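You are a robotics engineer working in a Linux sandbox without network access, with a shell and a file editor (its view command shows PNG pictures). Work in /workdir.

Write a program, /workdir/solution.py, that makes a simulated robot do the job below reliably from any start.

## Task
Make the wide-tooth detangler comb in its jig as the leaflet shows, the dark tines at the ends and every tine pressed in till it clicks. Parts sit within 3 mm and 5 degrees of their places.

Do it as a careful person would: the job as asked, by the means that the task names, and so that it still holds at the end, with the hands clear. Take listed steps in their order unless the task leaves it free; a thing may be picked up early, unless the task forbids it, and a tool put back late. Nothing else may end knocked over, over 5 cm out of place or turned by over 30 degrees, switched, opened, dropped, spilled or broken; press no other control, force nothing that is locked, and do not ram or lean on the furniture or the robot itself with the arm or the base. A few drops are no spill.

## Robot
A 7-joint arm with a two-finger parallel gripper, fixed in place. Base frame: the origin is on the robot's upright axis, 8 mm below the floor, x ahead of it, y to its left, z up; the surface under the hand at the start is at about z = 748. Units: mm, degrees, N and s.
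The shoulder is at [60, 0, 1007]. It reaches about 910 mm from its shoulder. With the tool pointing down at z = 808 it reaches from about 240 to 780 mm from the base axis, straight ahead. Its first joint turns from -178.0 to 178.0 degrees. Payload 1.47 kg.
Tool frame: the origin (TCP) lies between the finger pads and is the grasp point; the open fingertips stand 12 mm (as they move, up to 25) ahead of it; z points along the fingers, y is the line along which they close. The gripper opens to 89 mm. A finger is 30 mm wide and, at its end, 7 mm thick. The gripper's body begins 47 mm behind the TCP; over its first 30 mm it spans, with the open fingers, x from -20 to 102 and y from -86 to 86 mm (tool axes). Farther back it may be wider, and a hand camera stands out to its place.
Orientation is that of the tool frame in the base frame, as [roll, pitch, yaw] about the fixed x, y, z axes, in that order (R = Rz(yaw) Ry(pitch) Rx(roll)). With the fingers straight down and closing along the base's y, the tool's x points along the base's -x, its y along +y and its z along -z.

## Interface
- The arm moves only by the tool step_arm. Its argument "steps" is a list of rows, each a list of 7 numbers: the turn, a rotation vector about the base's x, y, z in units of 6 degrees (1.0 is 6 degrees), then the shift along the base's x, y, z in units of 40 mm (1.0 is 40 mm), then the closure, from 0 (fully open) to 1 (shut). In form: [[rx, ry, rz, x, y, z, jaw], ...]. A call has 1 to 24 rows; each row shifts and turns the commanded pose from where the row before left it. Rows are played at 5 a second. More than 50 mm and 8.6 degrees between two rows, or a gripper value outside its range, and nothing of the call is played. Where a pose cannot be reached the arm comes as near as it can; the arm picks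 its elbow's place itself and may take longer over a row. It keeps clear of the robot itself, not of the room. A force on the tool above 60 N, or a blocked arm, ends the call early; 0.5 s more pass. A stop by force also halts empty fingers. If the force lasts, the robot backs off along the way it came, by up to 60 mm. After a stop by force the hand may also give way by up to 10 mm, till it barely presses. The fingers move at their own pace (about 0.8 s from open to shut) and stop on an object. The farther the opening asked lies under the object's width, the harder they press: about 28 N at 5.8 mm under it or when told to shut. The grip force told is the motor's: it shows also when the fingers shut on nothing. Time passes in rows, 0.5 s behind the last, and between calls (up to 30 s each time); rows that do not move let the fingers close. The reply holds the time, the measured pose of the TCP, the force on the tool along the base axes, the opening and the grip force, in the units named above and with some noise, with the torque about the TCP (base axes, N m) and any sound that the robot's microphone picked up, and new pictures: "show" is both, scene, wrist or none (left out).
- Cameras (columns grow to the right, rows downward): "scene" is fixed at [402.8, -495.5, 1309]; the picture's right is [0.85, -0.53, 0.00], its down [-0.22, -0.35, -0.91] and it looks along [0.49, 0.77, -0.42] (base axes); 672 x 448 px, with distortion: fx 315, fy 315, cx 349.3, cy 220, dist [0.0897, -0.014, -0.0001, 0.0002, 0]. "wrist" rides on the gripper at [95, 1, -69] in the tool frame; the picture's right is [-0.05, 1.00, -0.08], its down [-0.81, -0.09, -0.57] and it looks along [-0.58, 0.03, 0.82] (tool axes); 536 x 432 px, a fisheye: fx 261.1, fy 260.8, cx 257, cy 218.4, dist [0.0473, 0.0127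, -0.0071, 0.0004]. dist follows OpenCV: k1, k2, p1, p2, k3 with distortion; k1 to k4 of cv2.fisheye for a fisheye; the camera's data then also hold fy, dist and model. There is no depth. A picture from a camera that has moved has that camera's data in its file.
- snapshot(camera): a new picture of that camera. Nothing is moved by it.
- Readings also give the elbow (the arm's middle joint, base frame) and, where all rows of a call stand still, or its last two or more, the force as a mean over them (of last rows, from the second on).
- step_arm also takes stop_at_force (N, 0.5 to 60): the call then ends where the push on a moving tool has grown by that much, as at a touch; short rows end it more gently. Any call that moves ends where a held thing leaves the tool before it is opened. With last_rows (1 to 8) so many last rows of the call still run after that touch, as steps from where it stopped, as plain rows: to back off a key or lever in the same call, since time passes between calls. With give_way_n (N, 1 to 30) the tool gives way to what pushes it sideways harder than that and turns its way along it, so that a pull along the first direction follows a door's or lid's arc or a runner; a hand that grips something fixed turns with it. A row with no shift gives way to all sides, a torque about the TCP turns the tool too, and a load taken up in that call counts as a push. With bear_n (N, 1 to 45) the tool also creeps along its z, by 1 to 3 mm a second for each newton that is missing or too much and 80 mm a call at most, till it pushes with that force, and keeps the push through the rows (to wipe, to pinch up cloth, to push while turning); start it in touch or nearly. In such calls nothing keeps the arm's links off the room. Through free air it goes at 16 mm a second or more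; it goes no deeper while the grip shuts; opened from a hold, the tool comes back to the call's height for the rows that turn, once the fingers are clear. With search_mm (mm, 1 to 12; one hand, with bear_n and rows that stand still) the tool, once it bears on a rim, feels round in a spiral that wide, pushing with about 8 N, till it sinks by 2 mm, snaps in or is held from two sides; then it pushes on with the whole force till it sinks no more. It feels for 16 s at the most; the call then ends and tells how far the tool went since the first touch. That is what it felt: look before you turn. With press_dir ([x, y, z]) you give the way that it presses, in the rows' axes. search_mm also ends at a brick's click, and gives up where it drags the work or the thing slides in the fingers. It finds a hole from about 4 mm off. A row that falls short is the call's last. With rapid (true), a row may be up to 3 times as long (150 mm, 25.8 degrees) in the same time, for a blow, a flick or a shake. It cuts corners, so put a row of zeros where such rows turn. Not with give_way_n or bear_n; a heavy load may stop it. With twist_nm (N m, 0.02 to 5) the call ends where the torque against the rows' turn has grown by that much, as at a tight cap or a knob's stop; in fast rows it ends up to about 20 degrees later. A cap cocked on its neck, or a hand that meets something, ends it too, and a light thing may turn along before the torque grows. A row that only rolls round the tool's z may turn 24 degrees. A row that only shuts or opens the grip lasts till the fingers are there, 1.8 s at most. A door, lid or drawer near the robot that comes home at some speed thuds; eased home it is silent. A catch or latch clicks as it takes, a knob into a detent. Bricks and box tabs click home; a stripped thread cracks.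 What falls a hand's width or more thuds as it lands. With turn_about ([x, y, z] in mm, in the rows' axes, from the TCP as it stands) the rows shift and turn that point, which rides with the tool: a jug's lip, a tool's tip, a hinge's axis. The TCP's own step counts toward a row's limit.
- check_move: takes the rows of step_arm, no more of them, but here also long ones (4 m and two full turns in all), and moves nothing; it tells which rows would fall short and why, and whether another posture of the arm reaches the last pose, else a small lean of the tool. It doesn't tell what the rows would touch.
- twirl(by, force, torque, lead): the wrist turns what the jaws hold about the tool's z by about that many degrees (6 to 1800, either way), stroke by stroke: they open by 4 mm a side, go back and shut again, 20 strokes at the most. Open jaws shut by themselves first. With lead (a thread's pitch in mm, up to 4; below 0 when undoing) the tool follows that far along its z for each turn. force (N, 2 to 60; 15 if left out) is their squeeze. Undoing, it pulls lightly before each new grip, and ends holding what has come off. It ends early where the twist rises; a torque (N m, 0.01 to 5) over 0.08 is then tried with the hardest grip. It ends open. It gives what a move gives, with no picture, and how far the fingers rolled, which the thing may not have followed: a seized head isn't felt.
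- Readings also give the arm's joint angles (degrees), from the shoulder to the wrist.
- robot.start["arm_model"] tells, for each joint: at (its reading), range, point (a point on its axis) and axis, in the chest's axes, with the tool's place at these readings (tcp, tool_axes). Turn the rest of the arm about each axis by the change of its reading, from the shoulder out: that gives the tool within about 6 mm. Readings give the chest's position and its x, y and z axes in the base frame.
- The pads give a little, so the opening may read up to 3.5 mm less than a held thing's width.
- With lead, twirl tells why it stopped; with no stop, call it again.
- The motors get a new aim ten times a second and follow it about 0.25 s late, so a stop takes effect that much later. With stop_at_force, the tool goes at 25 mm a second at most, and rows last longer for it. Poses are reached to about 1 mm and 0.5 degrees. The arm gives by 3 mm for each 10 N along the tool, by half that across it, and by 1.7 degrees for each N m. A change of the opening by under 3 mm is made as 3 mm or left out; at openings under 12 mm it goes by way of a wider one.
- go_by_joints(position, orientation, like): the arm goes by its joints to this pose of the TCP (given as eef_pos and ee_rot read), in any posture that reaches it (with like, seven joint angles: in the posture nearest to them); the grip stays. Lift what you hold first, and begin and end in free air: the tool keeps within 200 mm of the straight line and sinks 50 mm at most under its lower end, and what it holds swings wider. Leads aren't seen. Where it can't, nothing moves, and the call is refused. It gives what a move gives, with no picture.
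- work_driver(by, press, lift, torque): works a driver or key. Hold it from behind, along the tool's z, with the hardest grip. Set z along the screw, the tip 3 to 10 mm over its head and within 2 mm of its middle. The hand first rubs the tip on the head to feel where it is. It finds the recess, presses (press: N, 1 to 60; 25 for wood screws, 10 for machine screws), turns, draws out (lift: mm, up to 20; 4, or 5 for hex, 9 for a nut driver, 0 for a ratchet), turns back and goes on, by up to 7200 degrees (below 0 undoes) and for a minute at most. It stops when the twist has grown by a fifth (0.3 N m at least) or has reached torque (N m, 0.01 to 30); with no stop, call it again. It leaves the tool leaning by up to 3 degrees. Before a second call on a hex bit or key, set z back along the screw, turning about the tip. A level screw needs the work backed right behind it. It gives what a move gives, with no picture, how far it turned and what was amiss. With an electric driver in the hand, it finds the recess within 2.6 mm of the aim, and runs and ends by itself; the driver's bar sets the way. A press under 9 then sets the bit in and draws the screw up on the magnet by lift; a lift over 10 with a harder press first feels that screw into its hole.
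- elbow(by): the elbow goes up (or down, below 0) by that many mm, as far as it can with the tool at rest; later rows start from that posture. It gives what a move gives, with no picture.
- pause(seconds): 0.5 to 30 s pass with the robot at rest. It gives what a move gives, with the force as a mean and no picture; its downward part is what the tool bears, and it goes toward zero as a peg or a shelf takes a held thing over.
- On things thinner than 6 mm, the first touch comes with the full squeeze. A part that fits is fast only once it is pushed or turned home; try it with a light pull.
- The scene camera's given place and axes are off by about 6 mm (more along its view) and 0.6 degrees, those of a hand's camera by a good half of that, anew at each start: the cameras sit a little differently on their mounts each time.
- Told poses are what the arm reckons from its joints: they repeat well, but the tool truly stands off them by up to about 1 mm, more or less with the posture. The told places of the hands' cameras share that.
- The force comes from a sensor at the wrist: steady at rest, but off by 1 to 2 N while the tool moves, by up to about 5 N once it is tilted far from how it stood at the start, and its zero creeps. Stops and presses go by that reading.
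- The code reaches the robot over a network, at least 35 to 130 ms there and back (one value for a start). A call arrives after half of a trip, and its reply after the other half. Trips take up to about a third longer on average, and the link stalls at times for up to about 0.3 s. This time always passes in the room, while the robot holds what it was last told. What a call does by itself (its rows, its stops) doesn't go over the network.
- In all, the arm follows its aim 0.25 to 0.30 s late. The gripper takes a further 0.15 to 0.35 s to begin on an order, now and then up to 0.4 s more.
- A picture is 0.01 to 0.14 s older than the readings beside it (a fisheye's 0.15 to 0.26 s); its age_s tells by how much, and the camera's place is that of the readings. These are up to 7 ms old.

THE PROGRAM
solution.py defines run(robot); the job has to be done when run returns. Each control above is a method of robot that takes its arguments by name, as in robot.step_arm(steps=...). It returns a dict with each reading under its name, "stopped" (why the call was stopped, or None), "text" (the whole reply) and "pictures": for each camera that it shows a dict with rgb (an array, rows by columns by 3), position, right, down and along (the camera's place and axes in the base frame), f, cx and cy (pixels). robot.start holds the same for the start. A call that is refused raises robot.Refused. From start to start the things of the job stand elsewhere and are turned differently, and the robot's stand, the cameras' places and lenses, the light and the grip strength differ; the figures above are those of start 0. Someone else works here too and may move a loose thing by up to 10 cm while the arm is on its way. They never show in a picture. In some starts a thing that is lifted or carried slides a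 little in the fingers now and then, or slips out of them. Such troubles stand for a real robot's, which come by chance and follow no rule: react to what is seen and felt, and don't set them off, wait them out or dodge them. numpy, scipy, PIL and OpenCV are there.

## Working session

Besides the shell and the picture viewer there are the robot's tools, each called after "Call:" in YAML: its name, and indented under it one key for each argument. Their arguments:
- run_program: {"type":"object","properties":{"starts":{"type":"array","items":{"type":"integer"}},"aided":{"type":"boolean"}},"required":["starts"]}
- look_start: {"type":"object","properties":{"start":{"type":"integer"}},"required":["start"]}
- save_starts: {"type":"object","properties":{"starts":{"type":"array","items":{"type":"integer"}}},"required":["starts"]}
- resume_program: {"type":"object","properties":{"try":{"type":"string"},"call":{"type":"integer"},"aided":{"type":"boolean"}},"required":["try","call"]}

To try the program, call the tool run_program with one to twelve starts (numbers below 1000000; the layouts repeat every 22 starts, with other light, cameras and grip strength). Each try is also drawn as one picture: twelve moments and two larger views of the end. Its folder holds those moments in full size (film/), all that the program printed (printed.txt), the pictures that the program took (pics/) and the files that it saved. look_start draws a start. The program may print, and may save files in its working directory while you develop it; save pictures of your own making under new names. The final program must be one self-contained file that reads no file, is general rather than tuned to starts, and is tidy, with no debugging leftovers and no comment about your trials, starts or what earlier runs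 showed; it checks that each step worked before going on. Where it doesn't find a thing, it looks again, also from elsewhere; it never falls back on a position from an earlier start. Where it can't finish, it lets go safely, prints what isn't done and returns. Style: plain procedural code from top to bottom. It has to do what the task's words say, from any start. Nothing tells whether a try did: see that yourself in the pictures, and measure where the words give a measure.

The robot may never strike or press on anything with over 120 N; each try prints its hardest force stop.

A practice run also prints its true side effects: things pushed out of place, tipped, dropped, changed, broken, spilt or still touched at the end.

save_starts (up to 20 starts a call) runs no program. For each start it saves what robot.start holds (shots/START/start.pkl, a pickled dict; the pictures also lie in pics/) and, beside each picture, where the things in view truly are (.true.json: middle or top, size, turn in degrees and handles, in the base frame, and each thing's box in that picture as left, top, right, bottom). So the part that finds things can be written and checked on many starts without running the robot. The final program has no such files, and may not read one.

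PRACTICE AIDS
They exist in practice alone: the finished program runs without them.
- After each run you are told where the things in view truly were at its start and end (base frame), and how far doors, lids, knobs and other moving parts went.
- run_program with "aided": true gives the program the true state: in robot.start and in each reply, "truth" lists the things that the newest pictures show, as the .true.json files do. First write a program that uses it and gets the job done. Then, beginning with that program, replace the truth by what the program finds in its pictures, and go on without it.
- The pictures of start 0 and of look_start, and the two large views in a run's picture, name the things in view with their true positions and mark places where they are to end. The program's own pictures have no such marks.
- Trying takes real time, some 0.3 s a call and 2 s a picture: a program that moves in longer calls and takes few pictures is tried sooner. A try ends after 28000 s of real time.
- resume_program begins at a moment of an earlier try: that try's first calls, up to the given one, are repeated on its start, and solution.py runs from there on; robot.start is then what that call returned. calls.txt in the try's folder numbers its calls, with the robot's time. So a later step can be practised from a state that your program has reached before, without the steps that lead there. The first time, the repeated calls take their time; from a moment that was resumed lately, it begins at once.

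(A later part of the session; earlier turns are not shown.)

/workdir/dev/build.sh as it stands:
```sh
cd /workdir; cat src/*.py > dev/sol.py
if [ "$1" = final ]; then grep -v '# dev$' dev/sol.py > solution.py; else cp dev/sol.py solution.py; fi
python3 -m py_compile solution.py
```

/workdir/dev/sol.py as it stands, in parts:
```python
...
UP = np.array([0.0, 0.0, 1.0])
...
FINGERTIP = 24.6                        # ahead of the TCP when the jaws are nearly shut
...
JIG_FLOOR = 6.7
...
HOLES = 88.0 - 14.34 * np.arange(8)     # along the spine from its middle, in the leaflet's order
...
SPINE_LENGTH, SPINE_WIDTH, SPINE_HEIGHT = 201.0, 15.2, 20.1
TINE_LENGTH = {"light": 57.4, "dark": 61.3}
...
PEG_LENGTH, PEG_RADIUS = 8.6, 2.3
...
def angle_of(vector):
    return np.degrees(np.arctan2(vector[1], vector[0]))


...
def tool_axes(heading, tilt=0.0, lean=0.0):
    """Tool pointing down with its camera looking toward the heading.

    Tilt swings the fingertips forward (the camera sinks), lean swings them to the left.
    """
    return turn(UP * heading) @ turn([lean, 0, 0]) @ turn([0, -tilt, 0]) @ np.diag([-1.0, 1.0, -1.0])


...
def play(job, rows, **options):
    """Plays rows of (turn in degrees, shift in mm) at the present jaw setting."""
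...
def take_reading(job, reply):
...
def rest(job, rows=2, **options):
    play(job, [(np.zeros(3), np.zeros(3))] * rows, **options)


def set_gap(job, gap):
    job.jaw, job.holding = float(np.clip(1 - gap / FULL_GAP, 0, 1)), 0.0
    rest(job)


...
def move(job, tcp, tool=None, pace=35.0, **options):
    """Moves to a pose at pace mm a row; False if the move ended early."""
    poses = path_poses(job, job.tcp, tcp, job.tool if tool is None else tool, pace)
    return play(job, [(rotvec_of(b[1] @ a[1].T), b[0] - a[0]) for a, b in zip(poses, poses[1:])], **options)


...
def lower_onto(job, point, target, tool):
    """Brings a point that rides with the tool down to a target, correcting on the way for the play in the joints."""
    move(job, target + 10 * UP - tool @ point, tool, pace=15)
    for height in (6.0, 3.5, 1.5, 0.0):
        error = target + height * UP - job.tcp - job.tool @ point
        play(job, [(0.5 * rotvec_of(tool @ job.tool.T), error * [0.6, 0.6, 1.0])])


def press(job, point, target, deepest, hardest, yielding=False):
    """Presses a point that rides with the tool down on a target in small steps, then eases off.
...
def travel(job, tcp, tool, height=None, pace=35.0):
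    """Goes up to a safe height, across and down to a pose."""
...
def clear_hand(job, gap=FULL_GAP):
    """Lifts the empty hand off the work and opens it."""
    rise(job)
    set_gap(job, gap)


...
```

Call:
run_program:
  starts: [163,164,165,166,167,168,169,170,171,172,173]

```text
start 163: the program ran to its end; ended at 755 s after 575 calls; force stops 0; side effects: none; picture: runs/055_start163/film.png
truly, at the start (base frame, mm): comb spine middle [469.0, -153.0, 761.0], turned -56.0 degrees; end tine middle [835.0, -152.0, 787.0], turned -135.0 degrees; comb tine middle [748.0, -64.0, 785.0], turned -135.0 degrees; comb tine middle [777.0, -94.0, 785.0], turned -135.0 degrees; comb tine middle [806.0, -123.0, 785.0], turned -135.0 degrees; comb tine middle [464.0, -346.0, 785.0], turned -135.0 degrees; comb tine middle [493.0, -375.0, 785.0], turned -135.0 degrees; comb tine middle [551.0, -434.0, 785.0], turned -135.0 degrees; end tine middle [522.0, -405.0, 787.0], turned -135.0 degrees; dial middle [345.0, 261.0, 908.0], turned to 0.0 degrees (shut 0.0, open 355.0); kitchen timer middle [345.0, 261.0, 877.0], turned -111.0 degrees; stirring rod middle [380.0, 387.0, 942.0], turned -134.0 degrees
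truly, at the end (base frame, mm): comb spine middle [649.0, -249.0, 769.0], turned -135.0 degrees; end tine middle [641.0, -258.0, 800.0], turned -58.0 degrees; comb tine middle [672.0, -227.0, 798.0], turned -60.0 degrees; comb tine middle [661.0, -237.0, 798.0], turned -56.0 degrees; comb tine middle [651.0, -248.0, 798.0], turned 94.0 degrees; comb tine middle [693.0, -206.0, 798.0], turned -95.0 degrees; comb tine middle [682.0, -216.0, 798.0], turned -178.0 degrees; comb tine middle [703.0, -195.0, 798.0], turned -135.0 degrees; end tine middle [714.0, -185.0, 800.0], turned 134.0 degrees; comb leaflet middle [809.0, -411.0, 890.0], turned -133.0 degrees; jojoba roller bottle middle [359.0, -348.0, 784.0], turned -167.0 degrees; lavender roller bottle middle [473.0, -520.0, 784.0], turned -114.0 degrees; rosemary roller bottle middle [400.0, -463.0, 784.0], turned 177.0 degrees
truly, parts that move: dial turns from 0 (shut) to 355 (open) degrees: 0 at the start, 0 to 0 on the way, 0 at the end
tine 4: the part slipped out of the fingers
tine 7: it slid in the fingers
done: the spine is in its jig and all eight tines have clicked in

start 164: the program ran to its end; ended at 479 s after 372 calls; force stops 0; side effects: none; picture: runs/055_start164/film.png
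truly, at the start (base frame, mm): comb spine middle [592.0, 177.0, 760.0], turned 101.0 degrees; end tine middle [633.0, -127.0, 787.0], turned -105.0 degrees; comb tine middle [651.0, 282.0, 785.0], turned -105.0 degrees; comb tine middle [693.0, 271.0, 785.0], turned -105.0 degrees; comb tine middle [777.0, 248.0, 785.0], turned -105.0 degrees; comb tine middle [549.0, -105.0, 785.0], turned -105.0 degrees; comb tine middle [591.0, -116.0, 785.0], turned -105.0 degrees; comb tine middle [735.0, 259.0, 785.0], turned -105.0 degrees; end tine middle [675.0, -138.0, 787.0], turned -105.0 degrees; stirring rod middle [168.0, 421.0, 941.0], turned -50.0 degrees; utensil pot middle [154.0, 438.0, 898.0], turned -50.0 degrees; dial middle [78.0, 337.0, 906.0], turned to 0.0 degrees (shut 0.0, open 355.0); kitchen timer middle [78.0, 337.0, 875.0], turned -77.0 degrees
truly, at the end (base frame, mm): comb spine middle [662.0, 71.0, 768.0], turned -105.0 degrees; end tine middle [659.0, 59.0, 801.0], turned -105.0 degrees; comb tine middle [671.0, 104.0, 799.0], turned -104.0 degrees; comb tine middle [675.0, 119.0, 799.0], turned -25.0 degrees; comb tine middle [663.0, 74.0, 799.0], turned -93.0 degrees; comb tine middle [683.0, 149.0, 799.0], turned -65.0 degrees; comb tine middle [679.0, 134.0, 799.0], turned -64.0 degrees; comb tine middle [667.0, 89.0, 799.0], turned -78.0 degrees; end tine middle [687.0, 164.0, 801.0], turned -146.0 degrees; comb leaflet middle [924.0, 56.0, 889.0], turned -101.0 degrees; jojoba roller bottle middle [464.0, -192.0, 779.0], turned -118.0 degrees; lavender roller bottle middle [557.0, -244.0, 779.0], turned -104.0 degrees
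truly, parts that move: dial turns from 0 (shut) to 355 (open) degrees: 0 at the start, 0 to 0 on the way, 0 at the end
done: the spine is in its jig and all eight tines have clicked in

start 165: the program ran to its end; ended at 723 s after 522 calls; force stops 0; side effects: none; picture: runs/055_start165/film.png
truly, at the start (base frame, mm): comb spine middle [711.0, 181.0, 751.0], turned 84.0 degrees; end tine middle [637.0, 399.0, 779.0], turned -91.0 degrees; comb tine middle [547.0, 401.0, 777.0], turned -91.0 degrees; comb tine middle [592.0, 400.0, 777.0], turned -91.0 degrees; comb tine middle [682.0, 398.0, 777.0], turned -91.0 degrees; comb tine middle [538.0, 1.0, 777.0], turned -91.0 degrees; comb tine middle [628.0, -1.0, 777.0], turned -91.0 degrees; comb tine middle [583.0, 0.0, 777.0], turned -91.0 degrees; end tine middle [673.0, -2.0, 779.0], turned -91.0 degrees; dial middle [34.0, 290.0, 896.0], turned to 0.0 degrees (shut 0.0, open 355.0); kitchen timer middle [34.0, 290.0, 866.0], turned -161.0 degrees; stirring rod middle [18.0, 460.0, 921.0], turned -94.0 degrees; utensil pot middle [20.0, 479.0, 884.0], turned -94.0 degrees
truly, at the end (base frame, mm): comb spine middle [609.0, 199.0, 760.0], turned -91.0 degrees; end tine middle [609.0, 186.0, 794.0], turned -102.0 degrees; comb tine middle [610.0, 234.0, 792.0], turned -91.0 degrees; comb tine middle [610.0, 218.0, 792.0], turned -91.0 degrees; comb tine middle [610.0, 202.0, 791.0], turned -3.0 degrees; comb tine middle [611.0, 283.0, 791.0], turned -51.0 degrees; comb tine middle [611.0, 266.0, 791.0], turned 136.0 degrees; comb tine middle [611.0, 250.0, 791.0], turned -91.0 degrees; end tine middle [612.0, 299.0, 793.0], turned -133.0 degrees; comb leaflet middle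 [873.0, 175.0, 864.0], turned -90.0 degrees; lavender roller bottle middle [609.0, -56.0, 770.0], turned -136.0 degrees
truly, parts that move: dial turns from 0 (shut) to 355 (open) degrees: 0 at the start, 0 to 0 on the way, 0 at the end
tine 3: the part slipped out of the fingers
tine 3: the part slipped out of the fingers
done: the spine is in its jig and all eight tines have clicked in

start 166: the program ran to its end; ended at 617 s after 463 calls; force stops 0; side effects: none; picture: runs/055_start166/film.png
truly, at the start (base frame, mm): comb spine middle [284.0, 197.0, 753.0], turned 67.0 degrees; end tine middle [338.0, 169.0, 779.0], turned -3.0 degrees; comb tine middle [330.0, 44.0, 777.0], turned -3.0 degrees; comb tine middle [333.0, 86.0, 777.0], turned -3.0 degrees; comb tine middle [335.0, 127.0, 777.0], turned -3.0 degrees; comb tine middle [730.0, 20.0, 777.0], turned -3.0 degrees; comb tine middle [735.0, 104.0, 777.0], turned -3.0 degrees; comb tine middle [737.0, 146.0, 777.0], turned -3.0 degrees; end tine middle [732.0, 62.0, 779.0], turned -3.0 degrees; jojoba roller bottle middle [788.0, -31.0, 774.0], turned 60.0 degrees; lavender roller bottle middle [832.0, 25.0, 774.0], turned -64.0 degrees
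truly, at the end (base frame, mm): comb spine middle [533.0, 95.0, 761.0], turned -3.0 degrees; end tine middle [441.0, 100.0, 792.0], turned -44.0 degrees; comb tine middle [486.0, 97.0, 790.0], turned -4.0 degrees; comb tine middle [471.0, 98.0, 791.0], turned -44.0 degrees; comb tine middle [456.0, 99.0, 791.0], turned -44.0 degrees; comb tine middle [531.0, 95.0, 790.0], turned 37.0 degrees; comb tine middle [516.0, 96.0, 790.0], turned -44.0 degrees; comb tine middle [501.0, 97.0, 790.0], turned -44.0 degrees; end tine middle [546.0, 94.0, 792.0], turned -25.0 degrees; comb leaflet middle [606.0, 332.0, 865.0], turned 6.0 degrees; jojoba roller bottle middle [788.0, -31.0, 774.0], turned 60.0 degrees; lavender roller bottle middle [832.0, 25.0, 774.0], turned -64.0 degrees; rosemary roller bottle middle [878.0, 52.0, 774.0], turned 16.0 degrees; rosehip roller bottle middle [897.0, 116.0, 774.0], turned 51.0 degrees
spine: the part slipped out of the fingers
spine: the part slipped out of the fingers
done: the spine is in its jig and all eight tines have clicked in

start 167: the program ran to its end; ended at 887 s after 750 calls; force stops 0; side effects: none; picture: runs/055_start167/film.png
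truly, at the start (base frame, mm): comb spine middle [483.0, 74.0, 748.0], turned -9.0 degrees; end tine middle [753.0, 232.0, 773.0], turned -104.0 degrees; comb tine middle [634.0, 261.0, 771.0], turned -104.0 degrees; comb tine middle [674.0, 252.0, 771.0], turned -104.0 degrees; comb tine middle [540.0, -128.0, 771.0], turned -104.0 degrees; comb tine middle [713.0, 242.0, 771.0], turned -104.0 degrees; comb tine middle [619.0, -147.0, 771.0], turned -104.0 degrees; comb tine middle [580.0, -137.0, 771.0], turned -104.0 degrees; end tine middle [659.0, -156.0, 773.0], turned -104.0 degrees; jojoba roller bottle middle [455.0, -226.0, 768.0], turned -103.0 degrees; rosemary roller bottle middle [470.0, -359.0, 768.0], turned -53.0 degrees; green roller ball middle [436.0, -393.0, 753.0], turned -104.0 degrees; yellow roller ball middle [425.0, -437.0, 753.0], turned -104.0 degrees; lavender roller bottle middle [601.0, -215.0, 768.0], turned -76.0 degrees; rosehip roller bottle middle [634.0, -283.0, 768.0], turned -82.0 degrees
truly, at the end (base frame, mm): comb spine middle [646.0, 52.0, 755.0], turned -104.0 degrees; end tine middle [643.0, 41.0, 786.0], turned -89.0 degrees; comb tine middle [654.0, 83.0, 784.0], turned -28.0 degrees; comb tine middle [650.0, 69.0, 784.0], turned -28.0 degrees; comb tine middle [657.0, 97.0, 784.0], turned -117.0 degrees; comb tine middle [647.0, 55.0, 784.0], turned -14.0 degrees; comb tine middle [664.0, 125.0, 784.0], turned -148.0 degrees; comb tine middle [661.0, 111.0, 784.0], turned -117.0 degrees; end tine middle [668.0, 140.0, 786.0], turned -148.0 degrees; comb leaflet middle [922.0, 18.0, 865.0], turned -104.0 degrees; lavender roller bottle middle [601.0, -215.0, 768.0], turned -76.0 degrees; rosehip roller bottle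 middle [634.0, -283.0, 768.0], turned -82.0 degrees; jojoba roller bottle middle [455.0, -226.0, 768.0], turned -103.0 degrees
tine 3: the part slipped out of the fingers
tine 4: the part slipped out of the fingers
done: the spine is in its jig and all eight tines have clicked in

start 168: the program ran to its end; ended at 471 s after 359 calls; force stops 0; side effects: none; picture: runs/055_start168/film.png
truly, at the start (base frame, mm): comb spine middle [448.0, 251.0, 747.0], turned -54.0 degrees; end tine middle [627.0, 393.0, 773.0], turned -91.0 degrees; comb tine middle [544.0, 394.0, 771.0], turned -91.0 degrees; comb tine middle [585.0, 394.0, 771.0], turned -91.0 degrees; comb tine middle [668.0, 393.0, 771.0], turned -91.0 degrees; comb tine middle [581.0, -6.0, 771.0], turned -91.0 degrees; comb tine middle [623.0, -7.0, 771.0], turned -91.0 degrees; comb tine middle [664.0, -7.0, 771.0], turned -91.0 degrees; end tine middle [540.0, -6.0, 773.0], turned -91.0 degrees; stirring rod middle [13.0, 405.0, 924.0], turned -72.0 degrees; utensil pot middle [7.0, 425.0, 884.0], turned -72.0 degrees
truly, at the end (base frame, mm): comb spine middle [604.0, 193.0, 755.0], turned -91.0 degrees; end tine middle [604.0, 181.0, 787.0], turned -90.0 degrees; comb tine middle [604.0, 225.0, 785.0], turned -11.0 degrees; comb tine middle [604.0, 210.0, 785.0], turned -13.0 degrees; comb tine middle [604.0, 195.0, 784.0], turned 1.0 degrees; comb tine middle [604.0, 240.0, 785.0], turned -90.0 degrees; comb tine middle [604.0, 254.0, 784.0], turned -132.0 degrees; comb tine middle [604.0, 269.0, 784.0], turned -132.0 degrees; end tine middle [605.0, 284.0, 786.0], turned -50.0 degrees; comb leaflet middle [850.0, 267.0, 872.0], turned -84.0 degrees; jojoba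 roller bottle middle [498.0, -61.0, 766.0], turned -110.0 degrees; lavender roller bottle middle [574.0, -138.0, 766.0], turned -73.0 degrees
done: the spine is in its jig and all eight tines have clicked in

start 169: the program ran to its end; ended at 666 s after 550 calls; force stops 0; side effects: none; picture: runs/055_start169/film.png
truly, at the start (base frame, mm): comb spine middle [361.0, -65.0, 759.0], turned -37.0 degrees; end tine middle [656.0, -37.0, 784.0], turned -94.0 degrees; comb tine middle [577.0, -31.0, 782.0], turned -94.0 degrees; comb tine middle [607.0, 368.0, 782.0], turned -94.0 degrees; comb tine middle [687.0, 362.0, 782.0], turned -94.0 degrees; comb tine middle [567.0, 371.0, 782.0], turned -94.0 degrees; comb tine middle [647.0, 365.0, 782.0], turned -94.0 degrees; comb tine middle [616.0, -34.0, 782.0], turned -94.0 degrees; end tine middle [537.0, -28.0, 784.0], turned -94.0 degrees; jojoba roller bottle middle [491.0, -169.0, 781.0], turned -108.0 degrees; lavender roller bottle middle [564.0, -128.0, 781.0], turned -112.0 degrees; rosemary roller bottle middle [535.0, -271.0, 781.0], turned -66.0 degrees; green roller ball middle [476.0, -302.0, 766.0], turned -94.0 degrees; rosehip roller bottle middle [670.0, -202.0, 781.0], turned -105.0 degrees; yellow roller ball middle [472.0, -350.0, 766.0], turned -94.0 degrees
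truly, at the end (base frame, mm): comb spine middle [611.0, 167.0, 766.0], turned -94.0 degrees; end tine middle [618.0, 255.0, 797.0], turned -138.0 degrees; comb tine middle [616.0, 226.0, 795.0], turned -137.0 degrees; comb tine middle [614.0, 198.0, 795.0], turned -17.0 degrees; comb tine middle [612.0, 169.0, 795.0], turned -95.0 degrees; comb tine middle [615.0, 212.0, 795.0], turned -17.0 degrees; comb tine middle [613.0, 183.0, 795.0], turned -17.0 degrees; comb tine middle [617.0, 240.0, 795.0], turned -138.0 degrees; end tine middle [610.0, 155.0, 797.0], turned -95.0 degrees; comb leaflet middle [840.0, 237.0, 886.0], turned -104.0 degrees; lavender roller bottle middle [564.0, -128.0, 781.0], turned -112.0 degrees; jojoba roller bottle middle [491.0, -169.0, 781.0], turned -108.0 degrees; rosehip roller bottle middle [670.0, -202.0, 781.0], turned -105.0 degrees
done: the spine is in its jig and all eight tines have clicked in

start 170: the program ran to its end; ended at 831 s after 630 calls; force stops 0; side effects: none; picture: runs/055_start170/film.png
truly, at the start (base frame, mm): comb spine middle [397.0, 140.0, 743.0], turned 159.0 degrees; end tine middle [549.0, -39.0, 768.0], turned -95.0 degrees; comb tine middle [586.0, 359.0, 766.0], turned -95.0 degrees; comb tine middle [625.0, 356.0, 766.0], turned -95.0 degrees; comb tine middle [587.0, -43.0, 766.0], turned -95.0 degrees; comb tine middle [664.0, 352.0, 766.0], turned -95.0 degrees; comb tine middle [626.0, -46.0, 766.0], turned -95.0 degrees; comb tine middle [665.0, -50.0, 766.0], turned -95.0 degrees; end tine middle [702.0, 348.0, 768.0], turned -95.0 degrees; jojoba roller bottle middle [544.0, -147.0, 767.0], turned -116.0 degrees; lavender roller bottle middle [624.0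, -129.0, 767.0], turned -64.0 degrees; comb leaflet middle [806.0, 0.0, 856.0], turned -93.0 degrees
truly, at the end (base frame, mm): comb spine middle [625.0, 155.0, 751.0], turned -95.0 degrees; end tine middle [633.0, 240.0, 780.0], turned -48.0 degrees; comb tine middle [628.0, 185.0, 778.0], turned -49.0 degrees; comb tine middle [627.0, 171.0, 778.0], turned -18.0 degrees; comb tine middle [632.0, 226.0, 778.0], turned -46.0 degrees; comb tine middle [625.0, 157.0, 778.0], turned -48.0 degrees; comb tine middle [631.0, 213.0, 778.0], turned 152.0 degrees; comb tine middle [629.0, 199.0, 778.0], turned -95.0 degrees; end tine middle [624.0, 144.0, 780.0], turned -77.0 degrees; comb leaflet middle [806.0, 0.0, 856.0], turned -93.0 degrees; lavender roller bottle middle [624.0, -129.0, 767.0], turned -64.0 degrees; jojoba roller bottle middle [544.0, -147.0, 767.0], turned -116.0 degrees
tine 3: the part slipped out of the fingers
tine 3: the fingers didn't get the part
tine 5: the part slipped out of the fingers
tine 7: the tine didn't find its hole
done: the spine is in its jig and all eight tines have clicked in

start 171: the program ran to its end; ended at 661 s after 497 calls; force stops 0; side effects: none; picture: runs/055_start171/film.png
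truly, at the start (base frame, mm): comb spine middle [383.0, 202.0, 756.0], turned 121.0 degrees; end tine middle [641.0, 439.0, 782.0], turned -89.0 degrees; comb tine middle [518.0, 436.0, 780.0], turned -89.0 degrees; comb tine middle [568.0, 37.0, 780.0], turned -89.0 degrees; comb tine middle [600.0, 438.0, 780.0], turned -89.0 degrees; comb tine middle [527.0, 36.0, 780.0], turned -89.0 degrees; comb tine middle [609.0, 38.0, 780.0], turned -89.0 degrees; comb tine middle [650.0, 39.0, 780.0], turned -89.0 degrees; end tine middle [559.0, 437.0, 782.0], turned -89.0 degrees; dial middle [2.0, 379.0, 903.0], turned to 0.0 degrees (shut 0.0, open 355.0); kitchen timer middle [2.0, 379.0, 872.0], turned -71.0 degrees; utensil pot middle [-97.0, 400.0, 891.0], turned -38.0 degrees
truly, at the end (base frame, mm): comb spine middle [584.0, 237.0, 764.0], turned -89.0 degrees; end tine middle [584.0, 225.0, 795.0], turned -78.0 degrees; comb tine middle [582.0, 313.0, 793.0], turned -89.0 degrees; comb tine middle [583.0, 269.0, 793.0], turned -48.0 degrees; comb tine middle [583.0, 254.0, 793.0], turned -10.0 degrees; comb tine middle [583.0, 283.0, 793.0], turned -49.0 degrees; comb tine middle [584.0, 240.0, 793.0], turned 51.0 degrees; comb tine middle [582.0, 298.0, 793.0], turned -162.0 degrees; end tine middle [582.0, 327.0, 795.0], turned 1.0 degrees; comb leaflet middle [841.0, 245.0, 884.0], turned -90.0 degrees; lavender roller bottle middle [611.0, -12.0, 775.0], turned -113.0 degrees; jojoba roller bottle middle [482.0, -70.0, 775.0], turned -102.0 degrees; rosehip roller bottle middle [661.0, -89.0, 775.0], turned -116.0 degrees; rosemary roller bottle middle [571.0, -93.0, 775.0], turned -145.0 degrees
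truly, parts that move: dial turns from 0 (shut) to 355 (open) degrees: 0 at the start, 0 to 0 on the way, 0 at the end
tine 3: the part slipped out of the fingers
tine 3: the part slipped out of the fingers
done: the spine is in its jig and all eight tines have clicked in

start 172: the program ran to its end; ended at 615 s after 486 calls; force stops 0; side effects: none; picture: runs/055_start172/film.png
truly, at the start (base frame, mm): comb spine middle [427.0, 70.0, 753.0], turned 138.0 degrees; end tine middle [621.0, 364.0, 778.0], turned -96.0 degrees; comb tine middle [582.0, 369.0, 776.0], turned -96.0 degrees; comb tine middle [659.0, 360.0, 776.0], turned -96.0 degrees; comb tine middle [576.0, -33.0, 776.0], turned -96.0 degrees; comb tine middle [537.0, -29.0, 776.0], turned -96.0 degrees; comb tine middle [615.0, -38.0, 776.0], turned -96.0 degrees; comb tine middle [654.0, -42.0, 776.0], turned -96.0 degrees; end tine middle [698.0, 355.0, 778.0], turned -96.0 degrees; utensil pot middle [19.0, 453.0, 890.0], turned -87.0 degrees; kitchen timer middle [-2.0, 350.0, 870.0], turned -62.0 degrees
truly, at the end (base frame, mm): comb spine middle [617.0, 163.0, 760.0], turned -97.0 degrees; end tine middle [627.0, 249.0, 790.0], turned 173.0 degrees; comb tine middle [626.0, 235.0, 788.0], turned -97.0 degrees; comb tine middle [618.0, 166.0, 788.0], turned -18.0 degrees; comb tine middle [621.0, 193.0, 788.0], turned -143.0 degrees; comb tine middle [619.0, 180.0, 788.0], turned -97.0 degrees; comb tine middle [622.0, 207.0, 789.0], turned -143.0 degrees; comb tine middle [624.0, 221.0, 788.0], turned -145.0 degrees; end tine middle [615.0, 151.0, 790.0], turned -96.0 degrees; comb leaflet middle [838.0, 246.0, 868.0], turned -88.0 degrees; lavender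 roller bottle middle [580.0, -110.0, 776.0], turned -137.0 degrees; jojoba roller bottle middle [465.0, -147.0, 776.0], turned -133.0 degrees; rosehip roller bottle middle [566.0, -192.0, 776.0], turned -95.0 degrees
done: the spine is in its jig and all eight tines have clicked in

start 173: the program ran to its end; ended at 573 s after 495 calls; force stops 0; side effects: none; picture: runs/055_start173/film.png
truly, at the start (base frame, mm): comb spine middle [481.0, 276.0, 743.0], turned 60.0 degrees; end tine middle [665.0, 68.0, 770.0], turned -89.0 degrees; comb tine middle [580.0, 66.0, 768.0], turned -89.0 degrees; comb tine middle [570.0, 466.0, 768.0], turned -89.0 degrees; comb tine middle [656.0, 468.0, 768.0], turned -89.0 degrees; comb tine middle [613.0, 467.0, 768.0], turned -89.0 degrees; comb tine middle [537.0, 65.0, 768.0], turned -89.0 degrees; comb tine middle [622.0, 67.0, 768.0], turned -89.0 degrees; end tine middle [527.0, 465.0, 770.0], turned -89.0 degrees; jojoba roller bottle middle [545.0, -39.0, 761.0], turned -100.0 degrees; lavender roller bottle middle [596.0, -72.0, 761.0], turned -88.0 degrees; rosemary roller bottle middle [506.0, -165.0, 761.0], turned -49.0 degrees; rosehip roller bottle middle [673.0, -93.0, 761.0], turned -85.0 degrees; green roller ball middle [508.0, -222.0, 747.0], turned -89.0 degrees
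truly, at the end (base frame, mm): comb spine middle [597.0, 267.0, 751.0], turned -89.0 degrees; end tine middle [594.0, 361.0, 784.0], turned -133.0 degrees; comb tine middle [595.0, 331.0, 781.0], turned -137.0 degrees; comb tine middle [596.0, 300.0, 781.0], turned -164.0 degrees; comb tine middle [596.0, 270.0, 781.0], turned -74.0 degrees; comb tine middle [596.0, 285.0, 783.0], turned -16.0 degrees; comb tine middle [595.0, 315.0, 781.0], turned -89.0 degrees; comb tine middle [595.0, 346.0, 781.0], turned -134.0 degrees; end tine middle [596.0, 254.0, 783.0], turned -88.0 degrees; comb leaflet middle [816.0, 361.0, 858.0], turned -98.0 degrees; jojoba roller bottle middle [545.0, -39.0, 761.0], turned -100.0 degrees; lavender roller bottle middle [596.0, -72.0, 761.0], turned -88.0 degrees; rosehip roller bottle middle [673.0, -93.0, 761.0], turned -85.0 degrees
done: the spine is in its jig and all eight tines have clicked in
```

```bash
cd /workdir && cp solution.py dev/final_055.py && tail -3 runs/055_start173/calls.txt; ls runs/055_start173 runs/055_start173/film; ls runs/055_start173/pics | grep png | tr '\n' ' '; cat src/40_motion.py
```

```text
493 569.8 s step_arm
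494 571.6 s step_arm
495 572.6 s step_arm
runs/055_start173:
calls.txt
film
film.png
pics
printed.txt
solution.py

runs/055_start173/film:
00_0s.png
01_26s.png
02_62s.png
03_85s.png
04_110s.png
05_137s.png
06_191s.png
07_236s.png
08_292s.png
09_364s.png
10_498s.png
11_573s.png
000_scene.png 000_wrist.png 007_wrist.png 010_wrist.png 013_wrist.png 015_wrist.png 018_wrist.png 022_wrist.png 025_wrist.png 028_wrist.png 032_wrist.png 038_wrist.png 044_wrist.png 052_wrist.png 066_wrist.png 070_wrist.png 073_wrist.png 076_wrist.png 079_wrist.png 100_wrist.png 172_wrist.png 242_wrist.png 278_wrist.png 344_wrist.png 413_wrist.png 451_wrist.png 489_wrist.png 541_wrist.png 543_wrist.png # ---------------------------------------------------------------- moving the arm

def tool_axes(heading, tilt=0.0, lean=0.0):
    """Tool pointing down with its camera looking toward the heading.

    Tilt swings the fingertips forward (the camera sinks), lean swings them to the left.
    """
    return turn(UP * heading) @ turn([lean, 0, 0]) @ turn([0, -tilt, 0]) @ np.diag([-1.0, 1.0, -1.0])


def heading_of(tool):
    return angle_of(tool[:, 1]) - 90.0


def azimuth_of(point):
    return angle_of(point - SHOULDER)


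def stretch(tcp, tool):
    """Distance from the shoulder to the wrist that a pose asks for."""
    offset = (SHOULDER - tcp) @ tool
    return np.hypot(offset[2] + WRIST_BACK, np.hypot(offset[0], offset[1]) - WRIST_SIDE)


def within_reach(tcp, tool, span=ARM_SPAN):
    """The point, drawn toward the robot on its level as far as the arm needs."""
    for _ in range(200):
        if stretch(tcp, tool) <= span:
            break
        tcp = tcp - 2.0 * unit(azimuth_of(tcp))
    return tcp


def play(job, rows, **options):
    """Plays rows of (turn in degrees, shift in mm) at the present jaw setting."""
    steps = [[*map(float, np.asarray(spin) / 6), *map(float, np.asarray(shift) / 40), job.jaw] for spin, shift in rows]
    for first in range(0, len(steps), 24):
        take_reading(job, job.robot.step_arm(steps=steps[first:first + 24], **options))
        if job.reply["stopped"] or "stopped in row" in job.reply["text"] or "out of reach" in job.reply["text"]:
            return False
    return True


def take_reading(job, reply):
    job.reply = reply
    job.tcp, job.tool = pose_of(reply)
    job.force = np.array(reply.get("mean force", reply["force"]))
    job.clicked |= "snap" in str(reply.get("heard", ""))
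    dev_reply(job, reply)  # dev
    if job.holding:
        job.last_seen = job.tcp
        if reply["finger_gap"] < 0.45 * job.holding or "left the tool" in reply["text"]:
            job.holding = 0.0
            raise Mishap("the part slipped out of the fingers")


def rest(job, rows=2, **options):
    play(job, [(np.zeros(3), np.zeros(3))] * rows, **options)


def set_gap(job, gap):
    job.jaw, job.holding = float(np.clip(1 - gap / FULL_GAP, 0, 1)), 0.0
    rest(job)


def grip_part(job, width, widest=None):
    """Shuts the fingers and makes sure that they hold something of this width, or from that up to the widest."""
    gap = job.reply["finger_gap"]
    set_gap(job, 0)
    note("gap", job.reply["finger_gap"], width, job.force, job.reply["finger_force"])  # dev
    job.last_seen = job.tcp
    if not 0.85 * width < job.reply["finger_gap"] < 1.12 * (widest or width):
        set_gap(job, gap)
        raise Mishap("the fingers didn't get the part")
    job.holding, job.failed_grips = job.reply["finger_gap"], []


def path_poses(job, start, tcp, tool, pace):
    """The way to a pose: a straight line kept within reach, the wrist rolling the way that it has room for.

    A hand that is or will be tilted far swings round upright, which keeps the wrist from flipping over.
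    """
    heading, roll = heading_of(job.tool), job.reply["joint angles"][6]
    swing = wrap(heading_of(tool) - heading)
    if abs(swing) > 15:
        roll += wrap(azimuth_of(start) - heading - 180 - roll) + wrap(azimuth_of(tcp) - azimuth_of(start))
        swing = roll - wrap(roll - swing)
    first, last = (rotvec_of(turn(-UP * heading_of(axes)) @ axes @ tool_axes(0).T) for axes in (job.tool, tool))
    knots = np.array([[*first, 0], [0, 0, 0, 0], [0, 0, 0, swing], [*last, swing]])
    if abs(swing) < 35 or np.linalg.norm([first, last], axis=1).max() < 30:
        knots = knots[::3]
    turned = np.r_[0, np.cumsum(np.linalg.norm(np.diff(knots, axis=0), axis=1) + 1e-6)]
    count = int(max(np.linalg.norm(tcp - start) / pace, turned[-1] / 7.5)) + 1
    inmost = min(330.0, *(np.linalg.norm((end - SHOULDER)[:2]) for end in (start, tcp)))
    span = max(ARM_SPAN, stretch(start, job.tool), stretch(tcp, tool)) + 1
    poses = [(start, job.tool)]
    for share in np.arange(1, count + 1) / count:
        *tipping, swung = (np.interp(share * turned[-1], turned, column) for column in knots.T)
        axes = turn(UP * (heading + swung)) @ turn(tipping) @ tool_axes(0)
        point = start + (tcp - start) * share
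        point = point + unit(azimuth_of(point)) * max(0.0, inmost - np.linalg.norm((point - SHOULDER)[:2]))
        poses.append((within_reach(point, axes, span), axes))
    return poses


def move(job, tcp, tool=None, pace=35.0, **options):
    """Moves to a pose at pace mm a row; False if the move ended early."""
    poses = path_poses(job, job.tcp, tcp, job.tool if tool is None else tool, pace)
    return play(job, [(rotvec_of(b[1] @ a[1].T), b[0] - a[0]) for a, b in zip(poses, poses[1:])], **options)


def approach(job, tcp, tool):
    """Brings the open fingers down to a grip from above, ready to stop at a touch."""
    if not move(job, tcp + 10 * UP, tool, pace=5, stop_at_force=6):
        job.last_seen = tcp
        raise Mishap("something was in the fingers' way")


def lower_onto(job, point, target, tool):
    """Brings a point that rides with the tool down to a target, correcting on the way for the play in the joints."""
    move(job, target + 10 * UP - tool @ point, tool, pace=15)
    for height in (6.0, 3.5, 1.5, 0.0):
        error = target + height * UP - job.tcp - job.tool @ point
        play(job, [(0.5 * rotvec_of(tool @ job.tool.T), error * [0.6, 0.6, 1.0])])


def press(job, point, target, deepest, hardest, yielding=False):
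    """Presses a point that rides with the tool down on a target in small steps, then eases off.

    It stops at a click, so many mm below the target, or at the force that hardest gives for the way made since
    the touch. Sideways it yields, or else keeps to the target and wiggles once the force is high.
    Returns the depth of the touch and that way.
    """
    rest(job)
    unloaded, aim, touch = job.force, job.tcp.copy(), None
    inward = -unit(azimuth_of(job.tcp))
    for count in range(50):
        push, off = job.force - unloaded, target - job.tcp - job.tool @ point
        note("   press", -off @ turn(UP * job.fixture[3]), push @ turn(UP * job.fixture[3]), job.reply["finger_gap"], "snap" * job.clicked)  # dev
        if touch is None and push[2] > TOUCH:
            touch = off[2]
        way = 0.0 if touch is None else off[2] - touch
        if job.clicked or off[2] > deepest or push[2] > hardest(way):
            break
        if touch is None:
            step = off * [0.5, 0.5, 0] - 1.5 * UP
        else:
            # The arm gives under load, and outward as it does; the aim leads it by as much.
            wiggle = 0.0 if yielding else np.clip((push[2] - 23) / 2, 0, 3)
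            sideways = 0.2 * push if yielding else 0.8 * (off + wiggle * unit(45 * count))
            step = (0.25 * inward - UP) * (2.0 if yielding else 0.7 if wiggle else 1.2)
            step[:2] += np.clip(sideways[:2], -0.8 - wiggle / 2, 0.8 + wiggle / 2)
        aim = aim + step if play(job, [(np.zeros(3), step)]) else job.tcp
    play(job, [(np.zeros(3), (job.tcp - aim) / 2)] * 2)
    note("   eased", job.force - unloaded, touch, way)  # dev
    return touch, way


def put_down(job):
    """Lowers the held part until it touches, and lets go."""
    move(job, np.array([*job.tcp[:2], job.fixture[2] + 15]), pace=1.5, stop_at_force=3)
    set_gap(job, job.holding + 8)
    move(job, job.tcp + 15 * UP, pace=5)


def travel_height(job):
    """Height of the TCP at which a held tine passes over the comb."""
    return job.fixture[2] + 80 * job.size + 66


def rise(job, height=None):
    height = travel_height(job) if height is None else height
    if job.tcp[2] < height - 1.5:
        move(job, within_reach(np.array([*job.tcp[:2], height]), job.tool), pace=20)


def raise_elbow(job):
    """Raises the elbow if it has sunk to one side of an upright hand, as it does when the hand swings round."""
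    if abs(job.reply["joint angles"][2]) > 40 and job.tool[2, 2] < -0.9:
        take_reading(job, job.robot.elbow(by=300))


def travel(job, tcp, tool, height=None, pace=35.0):
    """Goes up to a safe height, across and down to a pose."""
    height = travel_height(job) if height is None else height
    rise(job, height)
    over = within_reach(np.array([*tcp[:2], max(height, tcp[2])]), tool)
    for remedy in (raise_elbow, straighten_posture, None):
        if move(job, over, tool, pace):
            break
        if remedy is None:
            raise Trouble(f"the arm can't get to {np.round(over)}")
        remedy(job)
    raise_elbow(job)
    if np.linalg.norm(over - tcp) > 3:
        move(job, tcp, tool, pace=20)


def clear_height(job, tcp, tool, load=None):
    """The least height from a pose's own up at which the hand, and a load of points in its frame, can go there."""
    gap = job.reply["finger_gap"]
    for height in tcp[2] + np.arange(0.0, 200.0, 8.0):
        start = within_reach(np.array([*job.tcp[:2], max(height, job.tcp[2])]), job.tool)
        poses = path_poses(job, start, within_reach(np.array([*tcp[:2], height]), tool), tool, 12.0)
        if all(room_for_hand(job, point, axes, gap) > 7 and (load is None or room(job, point + load @ axes.T) > 3.5)
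               for point, axes in poses):
            break
    return height


def carry(job, tcp, tool, load):
    """Takes a held part to a pose gently and low over the table, where a slip does it least harm."""
    height = clear_height(job, tcp, tool, load)
    note("carry", ((tcp - job.fixture[:3]) @ turn(UP * job.fixture[3])).round(), round(height - tcp[2]))  # dev
    travel(job, tcp, tool, height, pace=20.0)


def look(job):
    rest(job, show="wrist")
    dev_pic(job)  # dev
    return picture_of(job.reply, "wrist", job.mount)


def view_pose(target, heading, tilt, distance):
    """A pose from which the hand camera has the target in the free part of its picture."""
    tool = tool_axes(heading, tilt)
    return within_reach(target - tool @ (CAMERA + distance * VIEW_RAY), tool, ARM_SPAN - 8), tool


def look_at(job, target, heading, tilt, distance):
    travel(job, *view_pose(target, heading, tilt, distance))
    return look(job)


def look_clear(job, target, heading, tilt, distance):
    """Like look_at, but from as much higher as keeps the hand off the leaflet."""
    tcp, tool = view_pose(target, heading, tilt, distance)
    tcp = tcp + unit(azimuth_of(tcp)) * max(0.0, 250 - np.linalg.norm((tcp - SHOULDER)[:2]))
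    tcp[2] = max(tcp[2], travel_height(job))
    tcp[2] = clear_height(job, tcp, tool)
    travel(job, within_reach(tcp, tool), tool, tcp[2])
    return look(job)


def straighten_posture(job):
    """Gives the arm the posture in which its joints have most room, high up and as near as a flipped wrist needs."""
    note("STRAIGHTEN", job.reply["joint angles"])  # dev
    rise(job, LOOKOUT_HEIGHT)
    azimuth = azimuth_of(job.tcp)
    position = np.array([*(SHOULDER + 380 * unit(azimuth))[:2], LOOKOUT_HEIGHT])
    move(job, position)
    orientation = Rotation.from_matrix(tool_axes(azimuth + 90)).as_euler("xyz", degrees=True)
    try:
        take_reading(job, job.robot.go_by_joints(position=position.tolist(), orientation=orientation.tolist(),
                                                 like=[float(azimuth), 0, 0, 100, 0, 80, 90]))
    except job.robot.Refused as refusal:
        print("keeping the arm's posture:", refusal)
    note("   to", job.reply["joint angles"])  # dev


def clear_hand(job, gap=FULL_GAP):
    """Lifts the empty hand off the work and opens it."""
    rise(job)
    set_gap(job, gap)
```

View /workdir/runs/055_start173/film.png

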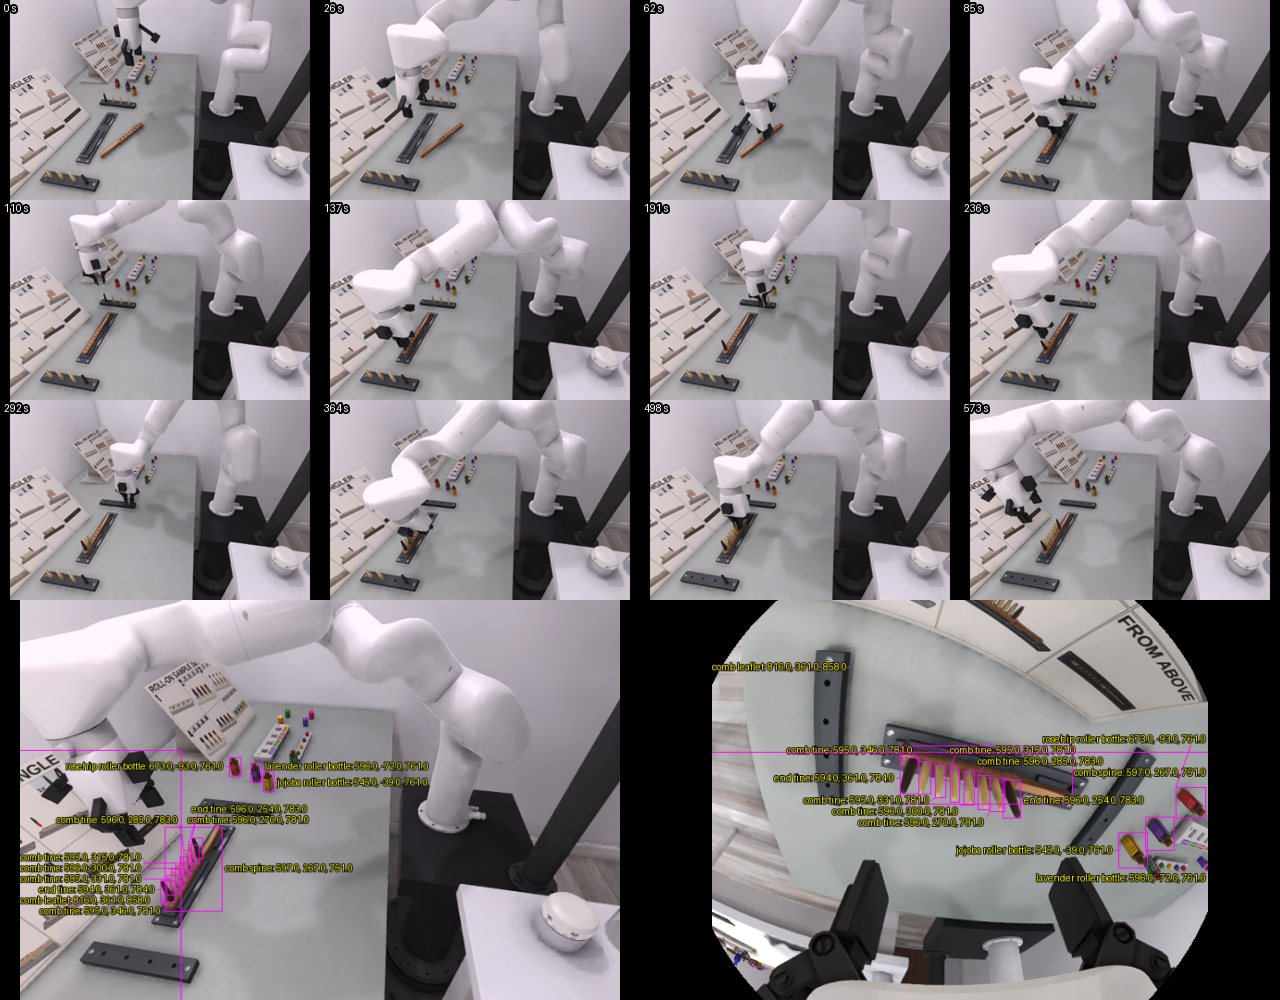

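```bash
cd /workdir && cat dev/sol.py > solution.py && cat >> solution.py <<'E'


def run(robot):
    job = SimpleNamespace(robot=robot, jaw=0.0, mount=np.zeros(6), clicked=False, fixture=None, spine=None, fitted=[],
                          holding=0.0, last_seen=None, failed_grips=[], presses=0)
    take_reading(job, robot.start)
    def heights(tag):
        rest(job, show="both")
        T = sorted({tuple(t["centre"]): t for t in job.reply["truth"] if "tine" in t["name"]}.values(), key=lambda t: -t["centre"][1])
        print(tag, [t["centre"][2] for t in T], [t["tilt"] for t in T], "clicked", job.clicked)
        return T
    T = heights("end")
    sp = [t for t in job.reply["truth"] if "spine" in t["name"]][0]
    c = np.array(T[5]["centre"]); job.size = np.linalg.norm(np.array(T[0]["centre"]) - T[7]["centre"]) / (HOLES[0] - HOLES[7])
    ang = angle_of(np.array(T[0]["centre"]) - T[7]["centre"])
    top = T[4]["centre"][2] - (TINE_LENGTH["light"] / 2 - PEG_LENGTH) * job.size
    job.fixture = np.array([*sp["centre"][:2], top - (JIG_FLOOR + SPINE_HEIGHT) * job.size, ang, job.size])
    job.spine = np.array([*sp["centre"][:2], top, ang, 0.])
    tool = tool_axes(ang - 90)
    tip = c + UP * TINE_LENGTH["light"] * job.size / 2
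    P = np.array([0, 0, FINGERTIP])
    travel(job, tip + 24 * UP - tool @ P, tool)
    set_gap(job, 8)
    lower_onto(job, P, tip + 6 * UP, tool)
    print("down", press(job, P, tip - 8 * UP, 0, lambda _: 2.0))
    set_gap(job, 0); print("gap", job.reply["finger_gap"]); f0 = job.force
    for k in range(3):
        play(job, [(np.zeros(3), UP * 1.0)]); heights("pull"); print(job.force - f0, job.tcp)
    play(job, [(np.zeros(3), -UP * 3.0)]); set_gap(job, 8); move(job, job.tcp + 25 * UP, pace=5); heights("released")
    set_gap(job, 0)
    lower_onto(job, P, tip + 10 * UP, tool)
    print("press", press(job, P, tip, 4.0, lambda _: 42.0))
    clear_hand(job); heights("after press")
E
```

```text
(no output)
```

Call:
resume_program:
  try: "055_start173"
  call: 495
  aided: true

```text
start 173: the program ran to its end; ended at 656 s after 89 calls; force stops 0; side effects: none; picture: runs/056_start173/film.png
truly, at the start (base frame, mm): comb spine middle [481.0, 276.0, 743.0], turned 60.0 degrees; end tine middle [665.0, 68.0, 770.0], turned -89.0 degrees; comb tine middle [580.0, 66.0, 768.0], turned -89.0 degrees; comb tine middle [570.0, 466.0, 768.0], turned -89.0 degrees; comb tine middle [656.0, 468.0, 768.0], turned -89.0 degrees; comb tine middle [613.0, 467.0, 768.0], turned -89.0 degrees; comb tine middle [537.0, 65.0, 768.0], turned -89.0 degrees; comb tine middle [622.0, 67.0, 768.0], turned -89.0 degrees; end tine middle [527.0, 465.0, 770.0], turned -89.0 degrees; jojoba roller bottle middle [545.0, -39.0, 761.0], turned -100.0 degrees; lavender roller bottle middle [596.0, -72.0, 761.0], turned -88.0 degrees; rosemary roller bottle middle [506.0, -165.0, 761.0], turned -49.0 degrees; rosehip roller bottle middle [673.0, -93.0,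 761.0], turned -85.0 degrees; green roller ball middle [508.0, -222.0, 747.0], turned -89.0 degrees
truly, at the end (base frame, mm): comb spine middle [596.0, 267.0, 751.0], turned -89.0 degrees; end tine middle [594.0, 361.0, 784.0], turned -133.0 degrees; comb tine middle [595.0, 331.0, 781.0], turned -137.0 degrees; comb tine middle [596.0, 300.0, 781.0], turned -164.0 degrees; comb tine middle [596.0, 270.0, 781.0], turned -74.0 degrees; comb tine middle [595.0, 284.0, 781.0], turned -15.0 degrees; comb tine middle [595.0, 316.0, 781.0], turned -89.0 degrees; comb tine middle [594.0, 346.0, 781.0], turned -134.0 degrees; end tine middle [597.0, 254.0, 783.0], turned -88.0 degrees; comb leaflet middle [816.0, 361.0, 858.0], turned -98.0 degrees; jojoba roller bottle middle [545.0, -39.0, 761.0], turned -100.0 degrees; lavender roller bottle middle [596.0, -72.0, 761.0], turned -88.0 degrees; rosehip roller bottle middle [673.0, -93.0, 761.0], turned -85.0 degrees
end [784.0, 781.0, 781.0, 781.0, 781.0, 783.0, 781.0, 783.0] [0, 0, 0, 0, 0, 0, 0, 1] clicked False
down (None, 0.0)
gap 5.6
pull [785.0, 782.0, 782.0, 782.0, 782.0, 783.0, 782.0, 784.0] [0, 0, 0, 0, 0, 0, 0, 1] clicked False
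[ 0.    0.06 -0.02] [596.7 284.6 830.2]
pull [786.0, 783.0, 783.0, 783.0, 783.0, 784.0, 783.0, 785.0] [0, 0, 0, 0, 0, 0, 0, 1] clicked False
[-0.02  0.22  0.01] [596.7 284.8 831.1]
pull [786.0, 784.0, 784.0, 784.0, 784.0, 785.0, 784.0, 786.0] [0, 0, 0, 0, 0, 0, 0, 1] clicked False
[-0.04  0.36 -0.45] [596.4 284.7 831.8]
released [784.0, 781.0, 781.0, 781.0, 781.0, 783.0, 781.0, 783.0] [0, 0, 0, 0, 0, 0, 0, 1] clicked False
press (1.199352116909786, 2.371271135226152)
after press [784.0, 781.0, 781.0, 781.0, 781.0, 781.0, 781.0, 783.0] [0, 0, 0, 0, 0, 2, 0, 0] clicked False
```

```bash
cd /workdir && sh dev/build.sh final && cmp solution.py runs/055_start173/solution.py && cmp solution.py runs/054_start152/solution.py && echo identical; grep -nE "# dev|pickle|open\(|truth|note\(" solution.py; wc -l solution.py; grep -H -v '^done' runs/054_*/printed.txt runs/055_*/printed.txt | sed 's#runs/05._##; s#/printed.txt##'; cat runs/054_*/printed.txt runs/055_*/printed.txt | grep -c '^done'
```

```text
identical
1603 solution.py
start152:tine 6: the part slipped out of the fingers
start152:tine 7: the part slipped out of the fingers
start153:tine 1: the part slipped out of the fingers
start153:tine 5: the part slipped out of the fingers
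start156:tine 1: the tine didn't find its hole
start157:tine 6: it didn't click
start157:tine 6: the fingers didn't get the part
start163:tine 4: the part slipped out of the fingers
start163:tine 7: it slid in the fingers
start165:tine 3: the part slipped out of the fingers
start165:tine 3: the part slipped out of the fingers
start166:spine: the part slipped out of the fingers
start166:spine: the part slipped out of the fingers
start167:tine 3: the part slipped out of the fingers
start167:tine 4: the part slipped out of the fingers
start170:tine 3: the part slipped out of the fingers
start170:tine 3: the fingers didn't get the part
start170:tine 5: the part slipped out of the fingers
start170:tine 7: the tine didn't find its hole
start171:tine 3: the part slipped out of the fingers
start171:tine 3: the part slipped out of the fingers
22
```

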